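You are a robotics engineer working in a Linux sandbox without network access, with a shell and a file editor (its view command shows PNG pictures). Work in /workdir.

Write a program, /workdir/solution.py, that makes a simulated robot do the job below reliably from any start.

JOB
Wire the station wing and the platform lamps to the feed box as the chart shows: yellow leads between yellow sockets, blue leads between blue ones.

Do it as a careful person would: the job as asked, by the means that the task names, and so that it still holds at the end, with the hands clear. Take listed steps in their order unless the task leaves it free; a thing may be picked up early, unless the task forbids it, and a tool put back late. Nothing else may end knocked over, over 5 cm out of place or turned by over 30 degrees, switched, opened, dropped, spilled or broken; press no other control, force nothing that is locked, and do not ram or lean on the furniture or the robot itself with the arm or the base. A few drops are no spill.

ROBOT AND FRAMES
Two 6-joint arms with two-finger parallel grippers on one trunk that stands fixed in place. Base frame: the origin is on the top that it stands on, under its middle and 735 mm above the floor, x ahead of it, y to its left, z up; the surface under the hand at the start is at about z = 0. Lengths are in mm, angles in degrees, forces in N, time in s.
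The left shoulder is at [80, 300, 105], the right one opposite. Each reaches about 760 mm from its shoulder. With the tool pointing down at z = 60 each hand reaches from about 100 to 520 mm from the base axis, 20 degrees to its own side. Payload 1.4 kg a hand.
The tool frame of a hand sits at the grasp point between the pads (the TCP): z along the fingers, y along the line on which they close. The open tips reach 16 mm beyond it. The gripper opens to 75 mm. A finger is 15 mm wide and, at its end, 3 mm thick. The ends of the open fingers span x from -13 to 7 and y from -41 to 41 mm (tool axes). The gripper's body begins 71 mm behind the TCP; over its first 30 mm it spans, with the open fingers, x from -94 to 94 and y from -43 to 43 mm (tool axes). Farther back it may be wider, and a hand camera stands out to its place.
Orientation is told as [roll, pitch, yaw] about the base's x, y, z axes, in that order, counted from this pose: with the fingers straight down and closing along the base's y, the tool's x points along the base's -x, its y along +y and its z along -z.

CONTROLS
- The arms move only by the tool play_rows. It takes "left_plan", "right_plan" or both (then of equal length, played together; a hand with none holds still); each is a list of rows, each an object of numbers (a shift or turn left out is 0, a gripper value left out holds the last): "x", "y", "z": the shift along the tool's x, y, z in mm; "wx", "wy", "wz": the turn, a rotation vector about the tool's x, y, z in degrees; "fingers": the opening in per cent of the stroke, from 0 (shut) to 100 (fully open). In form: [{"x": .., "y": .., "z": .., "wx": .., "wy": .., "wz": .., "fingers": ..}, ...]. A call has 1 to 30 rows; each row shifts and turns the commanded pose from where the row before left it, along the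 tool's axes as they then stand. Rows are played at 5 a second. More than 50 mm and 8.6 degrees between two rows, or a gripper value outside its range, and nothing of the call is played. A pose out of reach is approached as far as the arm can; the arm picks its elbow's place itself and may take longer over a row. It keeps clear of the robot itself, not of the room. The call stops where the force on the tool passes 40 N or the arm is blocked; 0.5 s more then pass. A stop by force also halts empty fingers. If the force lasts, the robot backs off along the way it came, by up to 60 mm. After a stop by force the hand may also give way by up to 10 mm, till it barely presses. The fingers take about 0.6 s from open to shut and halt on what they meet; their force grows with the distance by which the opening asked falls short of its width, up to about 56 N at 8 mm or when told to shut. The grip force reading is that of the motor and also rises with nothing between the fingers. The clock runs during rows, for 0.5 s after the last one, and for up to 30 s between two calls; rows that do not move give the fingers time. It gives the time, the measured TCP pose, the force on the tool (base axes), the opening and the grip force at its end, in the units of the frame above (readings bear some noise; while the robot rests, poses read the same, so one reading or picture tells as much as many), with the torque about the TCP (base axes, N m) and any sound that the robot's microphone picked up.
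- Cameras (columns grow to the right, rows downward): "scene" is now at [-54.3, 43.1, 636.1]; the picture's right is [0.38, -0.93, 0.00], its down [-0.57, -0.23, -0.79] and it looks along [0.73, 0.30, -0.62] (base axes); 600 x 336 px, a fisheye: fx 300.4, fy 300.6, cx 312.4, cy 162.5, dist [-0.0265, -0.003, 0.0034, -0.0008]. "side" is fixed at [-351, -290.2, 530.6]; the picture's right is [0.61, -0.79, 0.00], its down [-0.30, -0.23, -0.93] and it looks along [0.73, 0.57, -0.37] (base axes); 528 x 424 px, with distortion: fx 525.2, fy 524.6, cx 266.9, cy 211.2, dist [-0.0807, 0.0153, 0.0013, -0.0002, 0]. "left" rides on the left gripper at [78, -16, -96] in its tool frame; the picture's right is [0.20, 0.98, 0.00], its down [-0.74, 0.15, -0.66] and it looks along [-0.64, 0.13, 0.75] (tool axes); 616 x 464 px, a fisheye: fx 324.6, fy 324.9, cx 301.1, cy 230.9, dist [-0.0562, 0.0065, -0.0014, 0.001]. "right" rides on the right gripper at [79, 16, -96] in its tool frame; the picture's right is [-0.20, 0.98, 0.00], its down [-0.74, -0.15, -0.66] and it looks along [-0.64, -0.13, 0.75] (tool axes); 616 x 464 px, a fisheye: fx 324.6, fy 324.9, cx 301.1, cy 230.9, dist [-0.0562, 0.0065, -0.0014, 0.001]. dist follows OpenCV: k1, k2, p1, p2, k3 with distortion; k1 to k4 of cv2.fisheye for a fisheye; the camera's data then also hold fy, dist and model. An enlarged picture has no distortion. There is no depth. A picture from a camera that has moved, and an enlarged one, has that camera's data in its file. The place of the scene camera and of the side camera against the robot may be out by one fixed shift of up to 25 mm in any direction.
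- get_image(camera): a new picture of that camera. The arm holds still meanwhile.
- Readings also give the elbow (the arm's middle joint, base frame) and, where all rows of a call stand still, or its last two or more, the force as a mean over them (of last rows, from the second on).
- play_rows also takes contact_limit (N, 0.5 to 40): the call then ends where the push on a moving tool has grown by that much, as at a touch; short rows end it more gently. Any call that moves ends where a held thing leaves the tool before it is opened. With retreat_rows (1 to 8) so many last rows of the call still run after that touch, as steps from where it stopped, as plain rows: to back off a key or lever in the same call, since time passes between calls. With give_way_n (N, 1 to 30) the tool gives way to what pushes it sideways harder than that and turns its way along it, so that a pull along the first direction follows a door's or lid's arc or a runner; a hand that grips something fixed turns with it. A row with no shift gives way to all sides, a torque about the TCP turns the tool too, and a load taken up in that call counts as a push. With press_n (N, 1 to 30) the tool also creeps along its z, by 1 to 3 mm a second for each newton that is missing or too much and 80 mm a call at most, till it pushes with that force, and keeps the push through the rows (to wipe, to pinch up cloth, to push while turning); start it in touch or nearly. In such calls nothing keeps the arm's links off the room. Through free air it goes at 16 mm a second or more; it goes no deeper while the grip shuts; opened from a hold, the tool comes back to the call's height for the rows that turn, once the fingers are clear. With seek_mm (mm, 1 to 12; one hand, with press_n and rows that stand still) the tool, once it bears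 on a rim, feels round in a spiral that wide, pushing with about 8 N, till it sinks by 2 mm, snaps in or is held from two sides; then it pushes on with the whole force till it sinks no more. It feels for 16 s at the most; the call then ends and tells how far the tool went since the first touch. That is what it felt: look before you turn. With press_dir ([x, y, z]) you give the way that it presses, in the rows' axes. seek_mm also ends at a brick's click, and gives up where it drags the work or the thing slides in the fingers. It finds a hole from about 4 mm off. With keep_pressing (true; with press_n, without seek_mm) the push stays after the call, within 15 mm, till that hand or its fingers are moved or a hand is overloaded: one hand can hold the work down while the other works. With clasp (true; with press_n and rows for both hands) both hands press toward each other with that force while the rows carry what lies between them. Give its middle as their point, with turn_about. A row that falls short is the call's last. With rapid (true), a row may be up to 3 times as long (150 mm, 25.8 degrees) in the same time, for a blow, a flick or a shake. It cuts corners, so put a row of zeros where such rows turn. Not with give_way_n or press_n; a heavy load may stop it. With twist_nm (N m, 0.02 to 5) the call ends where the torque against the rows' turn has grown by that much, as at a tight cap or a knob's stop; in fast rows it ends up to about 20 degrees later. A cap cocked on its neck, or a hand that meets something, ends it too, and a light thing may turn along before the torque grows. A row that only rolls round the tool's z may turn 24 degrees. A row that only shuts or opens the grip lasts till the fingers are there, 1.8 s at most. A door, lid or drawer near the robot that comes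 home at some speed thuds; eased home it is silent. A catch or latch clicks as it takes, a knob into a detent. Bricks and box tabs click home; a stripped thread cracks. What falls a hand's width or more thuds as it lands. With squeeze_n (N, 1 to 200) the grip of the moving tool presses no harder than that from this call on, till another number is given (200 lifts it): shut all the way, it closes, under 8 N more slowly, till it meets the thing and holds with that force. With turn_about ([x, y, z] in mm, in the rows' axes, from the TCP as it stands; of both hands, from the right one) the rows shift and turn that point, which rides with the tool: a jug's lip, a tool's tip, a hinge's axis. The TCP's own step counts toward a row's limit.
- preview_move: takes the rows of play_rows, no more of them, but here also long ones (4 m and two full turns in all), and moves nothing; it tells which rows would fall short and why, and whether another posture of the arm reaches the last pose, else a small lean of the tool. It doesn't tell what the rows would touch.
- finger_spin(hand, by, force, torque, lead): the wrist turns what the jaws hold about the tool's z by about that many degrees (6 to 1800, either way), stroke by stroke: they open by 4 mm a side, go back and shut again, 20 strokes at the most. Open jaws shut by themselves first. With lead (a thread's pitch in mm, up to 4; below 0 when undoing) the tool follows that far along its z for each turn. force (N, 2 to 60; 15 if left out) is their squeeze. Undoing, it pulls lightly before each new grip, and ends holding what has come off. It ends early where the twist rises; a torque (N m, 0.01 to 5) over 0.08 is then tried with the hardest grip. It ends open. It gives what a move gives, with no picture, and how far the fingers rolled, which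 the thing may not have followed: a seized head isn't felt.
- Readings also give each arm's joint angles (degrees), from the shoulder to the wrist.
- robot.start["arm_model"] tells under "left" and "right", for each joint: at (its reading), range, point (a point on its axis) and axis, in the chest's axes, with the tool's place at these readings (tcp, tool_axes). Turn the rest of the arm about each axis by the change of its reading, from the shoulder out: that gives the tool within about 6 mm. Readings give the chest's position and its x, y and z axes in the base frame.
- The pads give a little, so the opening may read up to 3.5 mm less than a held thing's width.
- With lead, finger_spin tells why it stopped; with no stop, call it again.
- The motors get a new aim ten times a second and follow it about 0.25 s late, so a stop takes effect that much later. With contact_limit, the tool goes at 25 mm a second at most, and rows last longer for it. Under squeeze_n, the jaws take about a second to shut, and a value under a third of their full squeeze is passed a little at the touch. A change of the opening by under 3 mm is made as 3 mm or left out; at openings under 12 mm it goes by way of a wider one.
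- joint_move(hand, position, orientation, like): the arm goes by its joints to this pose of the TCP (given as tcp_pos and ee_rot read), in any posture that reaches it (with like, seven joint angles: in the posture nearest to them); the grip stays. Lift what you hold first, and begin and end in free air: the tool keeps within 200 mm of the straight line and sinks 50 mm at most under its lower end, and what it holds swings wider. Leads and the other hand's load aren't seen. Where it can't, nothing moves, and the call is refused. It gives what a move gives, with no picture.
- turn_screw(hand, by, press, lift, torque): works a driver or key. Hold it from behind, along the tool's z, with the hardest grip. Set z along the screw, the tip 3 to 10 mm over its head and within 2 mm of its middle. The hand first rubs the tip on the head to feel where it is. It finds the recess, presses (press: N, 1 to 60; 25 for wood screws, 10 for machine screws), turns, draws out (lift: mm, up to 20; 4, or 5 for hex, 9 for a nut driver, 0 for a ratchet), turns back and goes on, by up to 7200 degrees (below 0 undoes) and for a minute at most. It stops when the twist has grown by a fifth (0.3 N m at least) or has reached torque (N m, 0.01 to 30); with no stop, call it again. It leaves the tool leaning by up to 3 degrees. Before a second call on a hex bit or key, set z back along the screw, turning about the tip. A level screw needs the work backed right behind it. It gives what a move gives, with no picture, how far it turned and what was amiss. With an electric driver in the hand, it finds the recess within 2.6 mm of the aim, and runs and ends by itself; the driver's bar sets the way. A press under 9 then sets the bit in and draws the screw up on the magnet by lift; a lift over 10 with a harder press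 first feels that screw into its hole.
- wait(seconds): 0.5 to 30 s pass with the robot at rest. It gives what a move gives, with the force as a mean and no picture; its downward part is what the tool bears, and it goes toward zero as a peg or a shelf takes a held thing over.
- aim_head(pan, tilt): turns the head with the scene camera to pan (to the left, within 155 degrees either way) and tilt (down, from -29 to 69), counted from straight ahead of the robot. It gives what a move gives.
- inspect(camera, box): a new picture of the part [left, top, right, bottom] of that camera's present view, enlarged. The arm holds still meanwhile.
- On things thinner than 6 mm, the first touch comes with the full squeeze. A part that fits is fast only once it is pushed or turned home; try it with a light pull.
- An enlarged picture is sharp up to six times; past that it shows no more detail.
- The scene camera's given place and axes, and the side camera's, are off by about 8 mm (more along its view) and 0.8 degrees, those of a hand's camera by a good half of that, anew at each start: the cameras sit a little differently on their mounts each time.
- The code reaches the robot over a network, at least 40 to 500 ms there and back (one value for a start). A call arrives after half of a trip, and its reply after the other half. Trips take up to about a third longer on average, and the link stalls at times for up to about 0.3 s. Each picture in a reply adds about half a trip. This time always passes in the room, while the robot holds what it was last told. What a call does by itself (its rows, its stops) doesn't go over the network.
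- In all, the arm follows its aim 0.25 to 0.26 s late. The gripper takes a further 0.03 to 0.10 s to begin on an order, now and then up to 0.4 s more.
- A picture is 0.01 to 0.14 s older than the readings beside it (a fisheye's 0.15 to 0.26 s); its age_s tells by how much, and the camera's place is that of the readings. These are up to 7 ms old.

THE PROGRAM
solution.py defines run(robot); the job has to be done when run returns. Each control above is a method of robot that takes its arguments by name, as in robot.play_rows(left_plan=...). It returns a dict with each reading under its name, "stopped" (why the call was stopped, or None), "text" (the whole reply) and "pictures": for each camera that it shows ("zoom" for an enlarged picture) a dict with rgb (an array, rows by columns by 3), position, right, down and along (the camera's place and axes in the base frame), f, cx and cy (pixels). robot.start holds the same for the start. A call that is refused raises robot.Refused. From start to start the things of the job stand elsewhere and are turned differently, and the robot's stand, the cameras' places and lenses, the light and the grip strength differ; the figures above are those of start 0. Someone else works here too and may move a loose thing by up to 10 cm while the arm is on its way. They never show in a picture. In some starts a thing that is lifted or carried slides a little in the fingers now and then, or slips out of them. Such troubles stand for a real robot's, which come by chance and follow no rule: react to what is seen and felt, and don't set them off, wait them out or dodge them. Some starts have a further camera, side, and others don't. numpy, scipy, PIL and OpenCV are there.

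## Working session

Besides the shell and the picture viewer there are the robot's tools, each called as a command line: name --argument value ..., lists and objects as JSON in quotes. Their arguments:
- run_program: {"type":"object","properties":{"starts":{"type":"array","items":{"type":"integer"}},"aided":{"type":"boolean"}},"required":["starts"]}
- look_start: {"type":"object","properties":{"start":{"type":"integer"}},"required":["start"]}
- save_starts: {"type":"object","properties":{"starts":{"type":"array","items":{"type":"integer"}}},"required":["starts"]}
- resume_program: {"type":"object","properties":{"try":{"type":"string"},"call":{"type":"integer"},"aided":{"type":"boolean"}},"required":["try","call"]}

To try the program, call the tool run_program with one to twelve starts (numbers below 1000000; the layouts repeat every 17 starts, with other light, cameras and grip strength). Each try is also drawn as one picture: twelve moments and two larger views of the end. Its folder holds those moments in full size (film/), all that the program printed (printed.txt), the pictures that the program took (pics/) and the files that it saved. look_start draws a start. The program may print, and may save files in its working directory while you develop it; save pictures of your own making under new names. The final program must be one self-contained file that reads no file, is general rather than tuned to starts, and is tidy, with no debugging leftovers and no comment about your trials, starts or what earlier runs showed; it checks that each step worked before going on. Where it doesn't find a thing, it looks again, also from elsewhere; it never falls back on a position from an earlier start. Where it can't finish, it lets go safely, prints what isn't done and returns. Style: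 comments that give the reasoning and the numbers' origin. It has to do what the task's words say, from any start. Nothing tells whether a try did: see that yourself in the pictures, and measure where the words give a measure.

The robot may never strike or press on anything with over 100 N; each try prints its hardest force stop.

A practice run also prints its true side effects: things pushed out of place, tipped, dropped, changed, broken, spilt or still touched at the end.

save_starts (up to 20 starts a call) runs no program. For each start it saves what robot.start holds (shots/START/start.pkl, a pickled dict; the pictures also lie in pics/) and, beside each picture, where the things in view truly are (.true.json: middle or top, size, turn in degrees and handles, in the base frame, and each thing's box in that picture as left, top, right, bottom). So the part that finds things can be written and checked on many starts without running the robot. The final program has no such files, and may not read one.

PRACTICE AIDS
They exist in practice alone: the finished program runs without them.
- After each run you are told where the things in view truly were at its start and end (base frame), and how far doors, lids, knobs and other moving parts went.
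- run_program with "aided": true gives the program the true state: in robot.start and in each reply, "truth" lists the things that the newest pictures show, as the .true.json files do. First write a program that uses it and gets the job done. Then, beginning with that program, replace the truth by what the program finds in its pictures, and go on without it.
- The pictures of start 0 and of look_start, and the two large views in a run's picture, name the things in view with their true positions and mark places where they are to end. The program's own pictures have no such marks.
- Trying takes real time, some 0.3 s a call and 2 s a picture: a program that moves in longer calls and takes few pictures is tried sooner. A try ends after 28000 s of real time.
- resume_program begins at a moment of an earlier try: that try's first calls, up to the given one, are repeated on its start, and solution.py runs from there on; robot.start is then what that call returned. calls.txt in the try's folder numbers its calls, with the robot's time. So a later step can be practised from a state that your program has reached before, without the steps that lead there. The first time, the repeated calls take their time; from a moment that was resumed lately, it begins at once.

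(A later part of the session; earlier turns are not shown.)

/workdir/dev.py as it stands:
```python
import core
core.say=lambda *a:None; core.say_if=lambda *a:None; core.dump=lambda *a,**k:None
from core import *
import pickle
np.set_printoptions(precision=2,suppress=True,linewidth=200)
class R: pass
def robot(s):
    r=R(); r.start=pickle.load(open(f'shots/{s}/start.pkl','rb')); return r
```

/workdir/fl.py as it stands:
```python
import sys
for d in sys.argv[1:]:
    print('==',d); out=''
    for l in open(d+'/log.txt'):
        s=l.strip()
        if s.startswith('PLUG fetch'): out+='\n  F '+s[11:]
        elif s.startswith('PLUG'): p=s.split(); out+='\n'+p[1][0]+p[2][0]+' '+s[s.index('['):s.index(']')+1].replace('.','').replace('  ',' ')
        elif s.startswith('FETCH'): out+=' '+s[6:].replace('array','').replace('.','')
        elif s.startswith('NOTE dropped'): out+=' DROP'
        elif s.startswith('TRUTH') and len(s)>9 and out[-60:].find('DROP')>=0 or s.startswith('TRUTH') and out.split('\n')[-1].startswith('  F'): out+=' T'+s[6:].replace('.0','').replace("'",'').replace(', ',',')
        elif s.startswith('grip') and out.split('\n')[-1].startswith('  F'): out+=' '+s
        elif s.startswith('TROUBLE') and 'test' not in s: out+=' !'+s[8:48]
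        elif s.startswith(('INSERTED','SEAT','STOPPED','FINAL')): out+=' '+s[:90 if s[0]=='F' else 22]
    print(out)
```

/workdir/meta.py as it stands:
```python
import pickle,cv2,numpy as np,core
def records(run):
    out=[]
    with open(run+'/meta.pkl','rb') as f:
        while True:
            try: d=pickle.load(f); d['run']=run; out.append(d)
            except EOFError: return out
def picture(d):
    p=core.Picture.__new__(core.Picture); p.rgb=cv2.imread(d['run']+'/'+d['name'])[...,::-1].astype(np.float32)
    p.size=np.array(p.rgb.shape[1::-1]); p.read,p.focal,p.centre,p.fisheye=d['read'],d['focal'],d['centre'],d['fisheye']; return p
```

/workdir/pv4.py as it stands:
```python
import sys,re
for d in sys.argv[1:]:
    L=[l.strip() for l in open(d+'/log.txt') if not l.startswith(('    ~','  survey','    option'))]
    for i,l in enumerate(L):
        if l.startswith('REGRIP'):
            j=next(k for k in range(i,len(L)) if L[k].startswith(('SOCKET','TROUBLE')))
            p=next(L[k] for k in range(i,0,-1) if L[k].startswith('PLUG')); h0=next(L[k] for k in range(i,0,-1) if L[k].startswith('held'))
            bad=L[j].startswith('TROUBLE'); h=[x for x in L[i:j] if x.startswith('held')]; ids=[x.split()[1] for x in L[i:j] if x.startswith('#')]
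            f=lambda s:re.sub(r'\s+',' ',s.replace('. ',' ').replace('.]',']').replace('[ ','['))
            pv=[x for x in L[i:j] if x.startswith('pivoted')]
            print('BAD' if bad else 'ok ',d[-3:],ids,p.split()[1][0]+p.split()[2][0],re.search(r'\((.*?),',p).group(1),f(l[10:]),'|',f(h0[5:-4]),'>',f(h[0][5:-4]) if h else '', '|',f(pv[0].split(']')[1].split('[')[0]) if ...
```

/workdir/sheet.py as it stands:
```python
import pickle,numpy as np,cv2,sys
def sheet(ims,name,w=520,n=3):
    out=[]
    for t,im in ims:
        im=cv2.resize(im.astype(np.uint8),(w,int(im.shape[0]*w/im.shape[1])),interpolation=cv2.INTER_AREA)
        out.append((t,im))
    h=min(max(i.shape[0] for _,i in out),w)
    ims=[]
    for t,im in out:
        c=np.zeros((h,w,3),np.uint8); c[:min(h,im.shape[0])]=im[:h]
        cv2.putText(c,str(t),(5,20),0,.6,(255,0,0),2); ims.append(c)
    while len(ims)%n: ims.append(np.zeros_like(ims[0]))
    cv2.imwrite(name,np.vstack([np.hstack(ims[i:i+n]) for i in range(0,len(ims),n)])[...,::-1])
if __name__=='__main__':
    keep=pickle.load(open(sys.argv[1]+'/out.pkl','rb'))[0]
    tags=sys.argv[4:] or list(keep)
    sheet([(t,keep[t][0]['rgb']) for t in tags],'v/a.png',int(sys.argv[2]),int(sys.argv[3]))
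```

```bash
cd /workdir; python3 fl.py runs/041_start* | cut -c1-200
```

```text
== runs/041_start152

bS [-59 101  5] INSERTED True 14.1 97.
yP [ -74 -134  6] INSERTED True 13.9 199
bP [-175 -20  5] INSERTED True 13.4 277
yS [-169  68  6] STOPPED stopped in row !the way to the socket is blocked
yS [-145  52  6] INSERTED True 14.0 398
bL [-207  -9  5] INSERTED True 13.7 488
yL [-120 -116  5] INSERTED True 13.6 605
== runs/041_start153

bS [-61 136  6] INSERTED True 13.9 151
yP [-53 -36  5] INSERTED True 14.2 273
yS [-166  64  6] INSERTED True 14.1 424
bP [-197 -44  5] INSERTED True 13.6 502
yW [-204  67  6] INSERTED True 14.0 614
bW [-63 96  6] !the plug is not in the fingers
bW [-62 95  6] !the plug does not sit well in the finger
bW [-110  14  6] !the plug does not sit well in the finger
bL [-230 -64  6] INSERTED True 13.9 925
bW [-126 -16  6] !the plug does not sit well in the finger
yL [-89 -53  5] INSERTED True 13.8 107
bW [-120 -10  6] !the plug does not sit well in the finger
bW [-90 -26  5] !the plug does not sit well in the finger
bW [-109 -50  6] !the plug does not sit well in the finger
bW [-108 -52  6] !the plug does not sit well in the finger
bW [-109 -53  6] !the plug does not sit well in the finger
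bW [-110 -54  6] INSERTED True 12.9 157 SEAT -94.95 12.9 26 0 SEATED False 16.296236 FINAL [('Sb', 13.9), ('Wb', 16.3), ('Lb', 13.9), ('Pb', 13.6), ('Sy', 14.1), ('Wy', 14.0),
== runs/041_start154

yP [-43 -74  5]
bS [-38 36  6]
yP [-59 -73  5] INSERTED True 14.5 180
bS [-57 37  6]
yS [-142 131  6] INSERTED True 14.1 297
bS [-57 36  6] !the plug does not sit well in the finger
bP [-155 -70  5] INSERTED True 14.1 447
bS [-125  -1  6] INSERTED True 14.1 539
yW [-182 128  5] STOPPED stopped in row !the way to the socket is blocked
yW [-41 25  6] INSERTED True 14.1 700
bW [-84 45  6] INSERTED True 13.7 791
yL [ -63 -103  5]
bL [-190 -87  5] INSERTED True 14.0 901
yL [-129 -79  5] INSERTED True 14.2 967 FINAL [('Sb', 14.1), ('Wb', 13.7), ('Lb', 14.0), ('Pb', 14.1), ('Sy', 14.1), ('Wy', 14.1),
== runs/041_start155

yP [-70 -80  5] INSERTED True 14.0 85.
bS [-74 52  6] INSERTED True 14.0 180
bP [-158 -160  6] INSERTED True 13.6 275
yS [-161  53  6] INSERTED True 14.1 362
yW [-203  58  6] INSERTED True 14.0 451
bW [-114  57  6] INSERTED True 13.8 541
bL [-200 -140  5] INSERTED True 13.0 612
yL [-110 -79  5] INSERTED True 13.9 670 FINAL [('Sb', 14.0), ('Wb', 13.8), ('Lb', 13.0), ('Pb', 13.6), ('Sy', 14.1), ('Wy', 14.0),
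== runs/041_start156

yP [ -48 -101  5] INSERTED True 13.8 114
bS [-73 17  6] !the plug does not sit well in the finger
bS [-189  6  5] INSERTED True 13.7 283
yS [-173  46  6] INSERTED True 13.7 381
bP [-186 -54  5] INSERTED True 13.8 460
yW [-213  46  6] INSERTED True 14.4 545
bW [-230 159  6] INSERTED True 13.9 638
bL [-222 -66  6] INSERTED True 13.9 738
yL [ -86 -115  5] INSERTED True 13.7 818 FINAL [('Sb', 13.7), ('Wb', 13.9), ('Lb', 13.9), ('Pb', 13.8), ('Sy', 13.7), ('Wy', 14.4),
== runs/041_start157

yP [-39 -64  6]
bS [-58 39  6] !the plug does not sit well in the finger
yP [-53 -64  5] INSERTED True 13.8 305
bS [-112 -17  6] INSERTED True 14.0 448
yS [-145 120  5] INSERTED True 14.1 558
bP [-175 -37  6] INSERTED True 13.8 656
yW [-185 125  6] INSERTED True 13.9 765
bW [-69 57  6] INSERTED True 13.9 884
bL [-211 -37  5] INSERTED True 13.8 964
yL [-77 -75  5] INSERTED True 14.1 108 FINAL [('Sb', 14.0), ('Wb', 13.9), ('Lb', 13.8), ('Pb', 13.8), ('Sy', 14.1), ('Wy', 13.9),
== runs/041_start158

yP [ -48 -104  5] INSERTED True 13.8 133
bS [-56 89  6] INSERTED False 9.9 248 SEAT 197.8 9.9 26 45 SEATED True 13.0031434
bP [-92 -13  5] INSERTED True 13.7 406
yS [-187  13  6] INSERTED True 13.8 508
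yW [-221  14  6] INSERTED True 13.9 608
bW [-99 86  6] !the plug does not sit well in the finger
bW [-90 57  6] INSERTED True 13.8 798
bL [-132 -16  5] INSERTED True 14.0 891
yL [-90 -97  5] INSERTED True 13.8 974 FINAL [('Sb', 13.0), ('Wb', 13.8), ('Lb', 14.0), ('Pb', 13.7), ('Sy', 13.8), ('Wy', 13.9),
== runs/041_start159

yP [ -47 -128  5] !the plug does not sit well in the finger
bS [-67 20  6] !the plug does not sit well in the finger
yP [-148 -20  5] INSERTED True 13.8 234
bS [-229  -9  6] INSERTED True 14.0 336
bP [-134 -144  5] INSERTED True 13.7 410
yS [-163  90  6] INSERTED True 14.0 499
yW [-194 109  5] INSERTED True 13.3 585
bW [-106  12  6] INSERTED True 13.7 682
bL [-178 -155  5] INSERTED True 13.7 748
yL [ -83 -135  6] INSERTED True 13.8 833 FINAL [('Sb', 14.0), ('Wb', 13.7), ('Lb', 13.7), ('Pb', 13.7), ('Sy', 14.0), ('Wy', 13.3),
== runs/041_start160

yP [-75 -14  5] INSERTED True 13.7 166
bS [-84 86  5] INSERTED True 14.3 284
bP [-183 -42  5] INSERTED True 13.9 375
yS [-194  78  5] INSERTED True 14.0 466
bL [-209 -23  5] INSERTED True 14.0 577
yL [-111 -32  6] INSERTED True 13.8 694
yW [-233  98  6] INSERTED True 14.0 779
bW [-131  97  6] INSERTED True 14.1 860 FINAL [('Sb', 14.3), ('Wb', 14.1), ('Lb', 14.0), ('Pb', 13.9), ('Sy', 14.0), ('Wy', 14.0),
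== runs/041_start161

yP [-54 -61  5] INSERTED True 14.1 100
bS [-75 55  5] INSERTED True 14.1 183
yS [-154 159  6] INSERTED True 14.0 268
bP [-186 -41  5]
bP [-150 -79  5] INSERTED True 13.8 373
yW [-192 134  6] !the plug does not sit well in the finger
yW [-249 142  6] INSERTED True 13.7 508
bW [-116  54  6] INSERTED True 13.9 593
bL [-222 -41  5] INSERTED True 13.6 656
yL [-94 -57  5] INSERTED False 14.0 72 FINAL [('Sb', 14.1), ('Wb', 13.9), ('Lb', 13.6), ('Pb', 13.8), ('Sy', 14.0), ('Wy', 13.7),
== runs/041_start163

bS [-65 106  6] INSERTED False 11.2 11 SEAT 197.8 11.2 21 45 SEATED True 13.7449266
yP [-112  17  5]
yP [-230  20  5] INSERTED True 13.7 295
yS [-165 153  6] INSERTED False 12.1 40 SEAT 231.8 12.1 16 25 SEATED False 13.531344
bP [-154 -56  6]
bP [-130 -138  6] INSERTED True 13.2 556
yW [-201 129  6] !the plug does not sit well in the finger
yW [-266 162  6] INSERTED True 14.0 712
bW [-103 105  6] !the plug is not in the fingers
bW [-83 55  6] INSERTED True 13.8 860
bL [-189 -49  5] INSERTED True 13.7 922
yL [-146  41  5]
yL [-254  23  5] INSERTED True 13.8 102 FINAL [('Sb', 13.7), ('Wb', 13.8), ('Lb', 13.7), ('Pb', 13.2), ('Sy', 13.5), ('Wy', 14.0),
== runs/041_start164

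yP [ -52 -118  6]
yP [-170 -100  5] INSERTED True 13.6 149
bS [-106  21  6] INSERTED True 13.8 244
yS [-129 133  6] !the plug does not sit well in the finger
yS [-195  68  6] INSERTED True 14.1 414
bP [-202  0  5]
bP [-171 -38  5] INSERTED True 13.8 535
```

```bash
cd /workdir; for s in 152 154; do grep -n -B7 -A12 '^STOPPED' runs/041_start$s/log.txt | cut -c1-230; echo; done
```

```text
287-  grip 11.5 307.0
288-    ~ 308.7 5 [  9.   8. 131.  51.  59.  60.] [ 0.3 -1.5  0.6 -0.6  1.1  0.4] 
289-    ~ 310.6 6 [  9.   2. 128.  60.  59.  60.] [ 0.4 -0.8 -1.5  1.3  1.   0.9] 
290-  held [-0.  0.  0.] [ 0.4 -0.3 -0.3] 0.85 11.5 new
291-   # 58 held
292-  SOCKET 231.8 0
293-    ~ 311.9 25 [  9.  -0. 128.  60.  59.  60.] [-12.4 -28.8  17.7 -54.3  29.4 -64.5] ['stopped in row 1 (left hand): the held thing left the tool; the commanded pose is now the measured one']
294:STOPPED stopped in row 1 (left hand): the held thing left the tool; the comman 311.9 [-12.4 -28.8  17.7 -54.3  29.4 -64.5] [1.3, 1.2, -2.5]
295-TROUBLE the way to the socket is blocked
296-NOTE anchoring [0. 0. 0. 0. 0. 0.]
297-    ~ 314.8 6 [  8.   8. 127.  59.  58.  59.] [-0.2  1.3 -1.2 -1.2 -1.1 -0.5] 
298-    ~ 316.3 4 [  9.  10. 131.  51.  58.  60.] [ 0.3  0.5  0.7 -1.   1.3  0.9] 
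299-    ~ 318.2 6 [  8.   9. 131.  51.  59.  60.] [ 0.7  0.9  0.6 -1.1  1.2  1.2] 
300-    ~ 319.9 5 [  8.  13. 131.  51.  58.  60.] [ 0.5  1.9  0.8 -1.3  1.3  0.9] 
301-    ~ 321.1 2 [  8.  13. 131.  51.  58.  60.] [ 0.1  0.1  0.1 -0.1  0.   0. ] 
302-    ~ 323.9 5 [  8.   9. 131.  51.  58.  60.] [ 0.2 -1.5  0.2 -0.2  0.2  0. ] 
303-    ~ 325.9 6 [  8.   3. 128.  60.  58.  60.] [ 0.3 -1.7 -0.8  1.   0.1  0.9] 
304-    ~ 332.2 28 [  2. -36.  74.  25.  92.  -1.] [-2.2 -0.1 -0.5 -1.2 -0.7 -0.1] 
305-   # 59 survey
306-  STANDS 231.8 0.0

629-  grip 11.4 590.7
630-    ~ 592.3 5 [-23.  54.  61.  80.  57.  56.] [-0.1 -2.4  0.2 -0.2  0.1 -0.1] 
631-    ~ 593.9 5 [-24.  52.  58.  85.  58.  55.] [-0.6 -2.2  1.   1.   0.8 -1.3] 
632-  held [-2.  1. -1.] [ 2.8 -0.3 -2.1] 0.92 11.4 new
633-   # 113 held
634-  SOCKET -60.95 40
635-    ~ 598.2 23 [ 3. 20. 94. 45. 83. 35.] [ 28.4 -32.7  39.9 -43.4  28.3 -22.6] ['stopped in row 14 (left hand): the held thing left the tool; the commanded pose is now the measured one']
636:STOPPED stopped in row 14 (left hand): the held thing left the tool; the comma 598.2 [ 28.4 -32.7  39.9 -43.4  28.3 -22.6] [0.1, 0.4, 0.3]
637-TROUBLE the way to the socket is blocked
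638-NOTE anchoring [0. 0. 0. 0. 0. 0.]
639-    ~ 602.6 15 [-23.  53.  57.  85.  57.  56.] [-0.1  1.5 -1.2  1.1 -0.9  1. ] 
640-    ~ 604.0 4 [-23.  53.  61.  79.  57.  56.] [ 0.5  1.6  0.7 -1.1  1.   0.9] 
641-    ~ 605.8 6 [-23.  53.  61.  79.  57.  56.] [ 0.5  1.5  0.8 -1.2  0.9  1.1] 
642-    ~ 607.4 5 [-23.  55.  61.  78.  57.  56.] [ 0.4  2.   0.1 -0.5  0.9  0.8] 
643-    ~ 608.4 2 [-23.  55.  61.  79.  57.  56.] [ 0.1 -0.   0.3 -0.3  0.1  0.1] 
644-    ~ 610.9 5 [-23.  54.  61.  78.  57.  56.] [ 0.1 -2.6  0.1  0.3  0.7 -0. ] 
645-    ~ 612.5 5 [-24.  53.  57.  85.  57.  55.] [-0.2 -2.3 -0.9  1.   1.  -0.8] 
646-    ~ 618.7 28 [ -1. -37.  75.  25.  90.   1.] [ 1.2  0.2  0.7 -1.2  1.7 -1.6] 
647-   # 114 survey
648-  STANDS -60.95 0.0
```

```bash
cd /workdir; python3 pv4.py runs/041_start* | cut -c1-170 | grep -i "bad\|==" | head -50; cat pv5.py | head -30; awk '/^PLUG yellow STATION/,/INSERTED/' runs/041_start156/log.txt | grep -v '^    ~\|  look' | tail -22 | cut -c1-140
```

```text
BAD 153 ['117'] bW -25 [-110 0 6] -71 | [-3 -62 3] [3.3 -1.2 -2.6] 0.62 11.0 > [0 -6 0] [-0.4 -0.6 1.9] 0.89 11.8 |  -1.0 10.3 
BAD 153 ['125'] bW 15 [-130 -40 6] -82 | [ 0 -19 0] [-1.4 -0.6 1.5] 0.79 11.4 > [-2 -5 0] [-5 -0.6 1.4] 0.89 11.8 |  2.1 12.2 
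BAD 153 ['148'] bW 15 [-130 -40 6] -83 | [-1 -20 0] [-0 -0.6 2.6] 0.79 11.4 > [-1 -7 0] [-2.6 -0.5 2.8] 0.87 11.8 |  1.5 12.2 
BAD 153 ['171'] bW 15 [-90 -40 6] -74 | [-1 -20 0] [1.4 -0.5 1.9] 0.77 11.4 > [-0 -7 0] [-0 -0.4 2.9] 0.87 11.8 |  1.2 12.2 
BAD 153 ['177'] bW 15 [-110 -80 6] -91 | [ 0 -19 0] [-1.6 -0.5 2.3] 0.87 11.4 > [12 -1 0] [-9.9 1.7 9.1] 0.91 11.8 |  1.8 12.2 
BAD 153 ['183'] bW 15 [-110 -80 6] -87 | [ 1 -19 0] [-0 -0.4 1.1] 0.78 11.4 > [-1 -3 0] [-9.9 0.8 9.7] 0.81 11.8 |  1.7 12.2 
BAD 153 ['189'] bW 15 [-110 -80 6] -86 | [-0 -19 0] [-1.9 -0.5 1.4] 0.86 11.4 > [-1 -4 0] [-7.7 -0.5 2.2] 0.86 11.8 |  1.8 12.2 
BAD 153 ['195'] bW 15 [-110 -80 6] -87 | [-0 -19 0] [-0.6 -0.5 0.6] 0.81 11.4 > [-0 -4 0] [-7.4 -0.5 2.2] 0.86 11.8 |  0.9 12.2 
BAD 154 ['59'] bS -15 [-130 0 6] -77 | [-0 -50 0] [2.7 -0.1 2.9] 0.8 11.1 > [52 1 -1] [6.2 -0.1 -1.2] 0.92 11.1 |  1.0 12.3 
BAD 156 ['29'] bS -5 [-190 0 6] 160 | [ 1 -39 -0] [-1.9 -0.6 2.1] 0.78 11.9 > [ 2 -11 -0] [0.2 -0.6 2.8] 0.85 11.9 |  2.9 12.2 
BAD 157 ['13'] bS -25 [-110 -20 6] -78 | [ 3 -58 1] [0.4 -2 -0.2] 0.7 11.2 > [-1 -9 -1] [-2.5 -2.1 1.4] 0.84 11.8 |  0.1 12.5 
BAD 158 ['103'] bW 5 [-90 60 6] -56 | [-0 -30 -0] [1.9 -0.2 1.7] 0.83 11.4 > [-1 -2 0] [6.4 -0.3 0.3] 0.92 11.1 |  0.5 12.3 
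BAD 159 ['6'] yP -15 [-150 -20 6] 129 | [ 1 -48 1] [-2 -0.2 -0.2] 0.81 11.8 > [1 -1 0] [-4.6 -0.2 1.3] 0.9 11.8 |  1.5 12.3 
BAD 159 ['13'] bS 15 [-230 -20 6] -79 | [-0 -19 0] [0.5 -0.2 0.4] 0.86 11.8 > [-6 2 1] [-4.8 -0.3 -0.4] 0.87 11.8 |  0.6 12.2 
BAD 161 ['91'] yW 5 [-250 140 6] 178 | [ 0 -29 0] [0.1 0.8 2.5] 0.82 11.3 > [1 -7 0] [0.2 0.7 1 ] 0.87 11.9 |  0.6 12.4 
BAD 163 ['121'] yW 5 [-270 160 6] 172 | [ 0 -29 0] [-1.9 -0.3 1.3] 0.84 11.4 > [2 -7 0] [-3.4 -0.3 2.4] 0.86 11.8 |  1.6 12.2 
BAD 163 [] bW -5 [-90 60 6] -45 | [-0 -40 0] [0.8 -0.3 -0.1] 0.76 11.0 >  |  0.8 12.2 
BAD 164 ['45'] yS -25 [-190 60 6] -59 | [ 3 -59 2] [2.2 -0.7 -1 ] 0.75 11.2 > [26 1 -0] [-5.7 -0.6 1.4] 0.79 10.5 |  -2.8 10.8 
import sys
from dev import *
import meta
from sheet import sheet
# pv5.py W run:id ... : survey before, last lying, held at id, survey after
ims=[]
def rect(r,c):
    p=meta.picture(r); g=np.stack(np.meshgrid(np.arange(c[1]+170,c[1]-170,-1.),np.arange(40,-300,-1.)),-1)[...,::-1]
    return p.sample(p.pixels(r['camera'],np.concatenate([g,np.full(g.shape[:2]+(1,),5.)],-1))).clip(0,255)
for a in sys.argv[2:]:
    d,n=a.split(':'); R=[r for r in meta.records('runs/'+d) if r['tag']!='state']; i=next(i for i,r in enumerate(R) if int(r['name'][1:4])==int(n))
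    b=[x for x in R[:i] if x['tag']=='survey'][-1]; ly=[x for x in R[:i] if x['tag']=='lying'][-1]; af=next(x for x in R[i:] if x['tag']=='survey'); c=ly['guesses'][0][:3,3]
    ims+=[(a[-7:],rect(b,c)),('held',meta.picture(R[i]).rgb),('after',rect(af,c))]
sheet(ims,'v/a.png',int(sys.argv[1]),6)
  held [-0.  1. -0.] [ 2.2 -0.7 -1.1] 0.84 11.9 kept
   # 64 held
  socket tip [ 0.4 -1.4 -0.7] lean [-1.4 -0.1] 0.73 [-1.0, 0.0, 1.6]
   # 65 see
  press 8 [0.4 1.5 0.5 1.  0.9 1. ] [-2.4 -2.1  1.3]
  held [-1.  1. -0.] [ 2.2 -0.8 -1.1] 0.81 11.9 kept
   # 66 held
  socket tip [-0.2  0.  -4.9] lean [-1.4 -0.3] 0.74 [0.0, 0.0, 7.4]
   # 67 see
  press 10 [0.2 4.2 2.3 5.3 2.5 0.3] [-0.  -0.   7.4]
  press 12 [0.1 5.1 2.9 7.  4.  0.3] [ 0.3  1.1 12.6]
  press 14 [0.  6.1 3.8 7.9 5.1 0.2] [-0.2  0.5 15.4]
  press 16 [0.1 6.9 4.4 9.5 6.  0.4] [-1.5 -0.6 16.5]
  press 18 [ 0.1  7.6  4.9 11.3  7.1  0.5] [-2.3 -2.1 18.4]
  press 20 [-0.1  8.6  5.  12.8  7.7  0.3] [-2.6 -1.7 20.2]
  press 22 [-0.   9.3  6.  14.3  8.6  0.5] [-0.6 -0.5 22.9]
  HEARD ['heard: snap'] 373.2
  held [-1.  0. -0.] [ 2.2 -0.7 -1.1] 0.72 11.9 kept
   # 68 held
  socket tip [  0.1   0.3 -13.7] lean [-1.3  0.1] 0.58 [0.9, 1.3, 24.8]
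   # 69 see
  INSERTED True 13.7 381.1
```

```bash
cd /workdir; python3 pv5.py 270 041_start153:117 041_start153:125 041_start153:148 041_start153:171 041_start153:177 041_start153:189 041_start159:6 041_start159:13 041_start161:91 041_start163:121; grep -A14 '^PLUG blue WING \[-109.  -53' runs/041_start153/log.txt | grep -v '  ~' | cut -c1-140; grep 'option blue WING' runs/041_start153/log.txt | cut -c1-120
```

```text
PLUG blue WING [-109.  -53.    6.] -97 (15, False, 0) 20.0 1396.3
  look 0 [ 0.1 -0.1  0.1 -0.1  0.3 -0.8] 0.44 185
  look 4 [ 0.1 -0.1  0.1 -0.1  0.2 -0.8] 0.44 186
   # 191 find
  lying [-109.   -52.8    6.1] -97 [0. 1.] 0.7 (30, -12, 0, 0)
   # 192 lying
  lying [-107.8  -51.5    5.5] -97 [ 0. -0.] 0.75 (0, 0, 0, 0)
   # 193 lying
  hover 0.9 -0.1 2.3
  landed [ 0.43 -0.77  0.63] [-1.4, 0.4, 2.5]
  grip 11.4 1422.8
    option blue WING [-63.  96.   6.] -123 42 19.0 (-5, False, 0) 4.5
    option blue WING [-62.  95.   6.] -121 53 23.0 (-25, False, 0) 13.0
    option blue WING [-110.   14.    6.] -102 490 15.0 (15, False, 0) 20.0
    option blue WING [-126.  -16.    6.] -103 550 15.0 (15, False, 0) 11.3
    option blue WING [-126.  -16.    6.] -103 550 15.0 (15, False, 0) 11.4
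    option blue WING [-120.  -10.    6.] -104 634 15.0 (15, False, 0) 7.2
    option blue WING [-120.  -10.    6.] -104 634 15.0 (15, False, 0) 20.0
    option blue WING [-90. -26.   5.] -91 742 15.0 (15, False, 0) 20.0
    option blue WING [-109.  -50.    6.] -97 874 15.0 (15, False, 0) 20.0
    option blue WING [-108.  -52.    6.] -96 1030 15.0 (15, False, 0) 20.0
    option blue WING [-109.  -53.    6.] -97 1210 15.0 (15, False, 0) 20.0
    option blue WING [-110.  -54.    6.] -97 1414 15.0 (15, False, 0) 20.0
```

View /workdir/v/a.png

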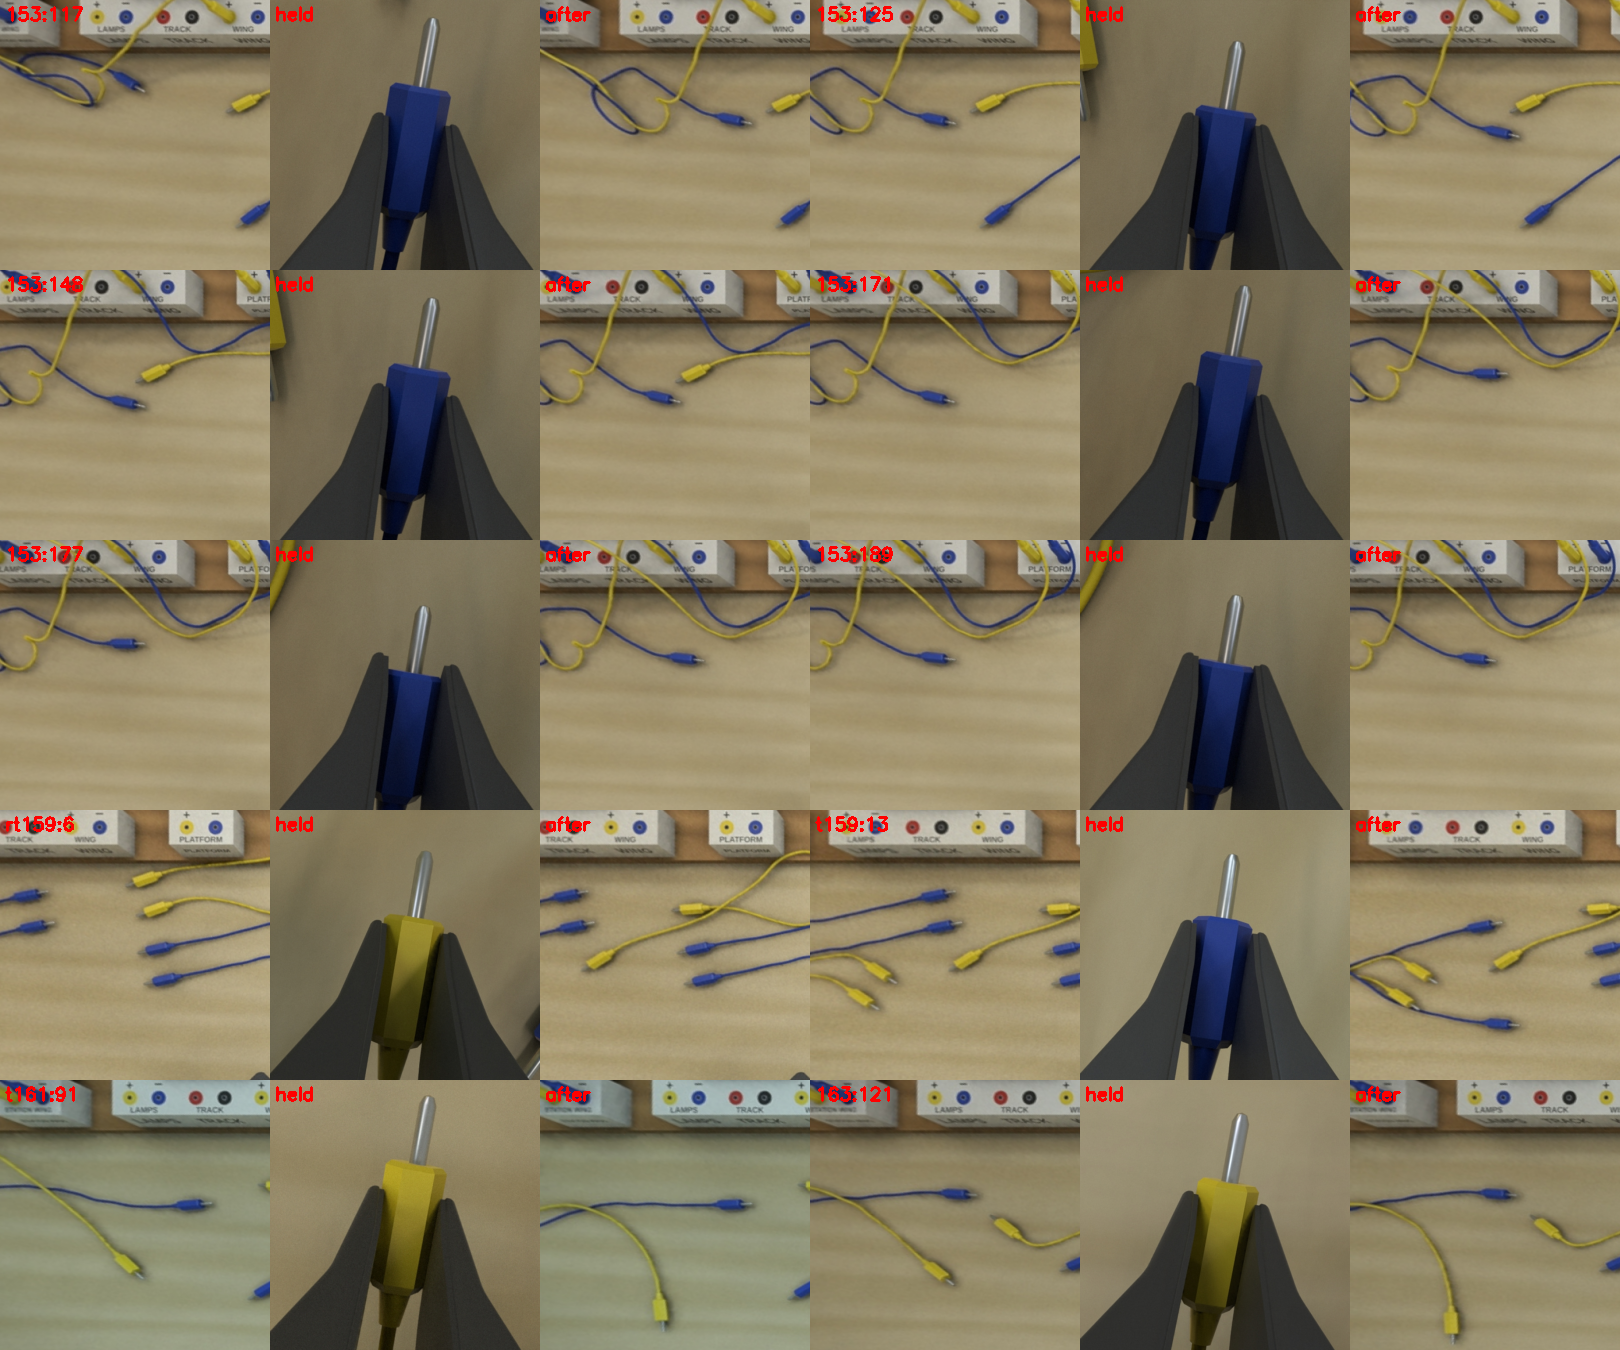

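```bash
cd /workdir; ls runs/041_start156/pics | tail -12; python3 - <<'EOF'
import cv2,glob
from sheet import sheet
ims=[]
for s in (156,155):
    fs=sorted(glob.glob(f'runs/041_start{s}/d*_survey.jpg')); im=cv2.imread(fs[-1])[...,::-1]; ims.append((f'{s} last',im))
for n in (67,68,69):
    f=glob.glob(f'runs/041_start156/d{n:03d}_*')[0]; ims.append((f[-12:],cv2.imread(f)[...,::-1]))
fs=sorted(glob.glob('runs/041_start156/pics/*zoom*.png')+glob.glob('runs/041_start156/pics/*zoom*.jpg'))
for f in fs[-5:-1]: ims.append((f[-14:],cv2.imread(f)[...,::-1]))
sheet(ims,'v/a.png',520,3)
EOF
```

```text
689_scene.json
689_scene.png
690_zoom.json
690_zoom.png
691_zoom.json
691_zoom.png
692_zoom.json
692_zoom.png
693_zoom.json
693_zoom.png
694_zoom.json
694_zoom.png
```

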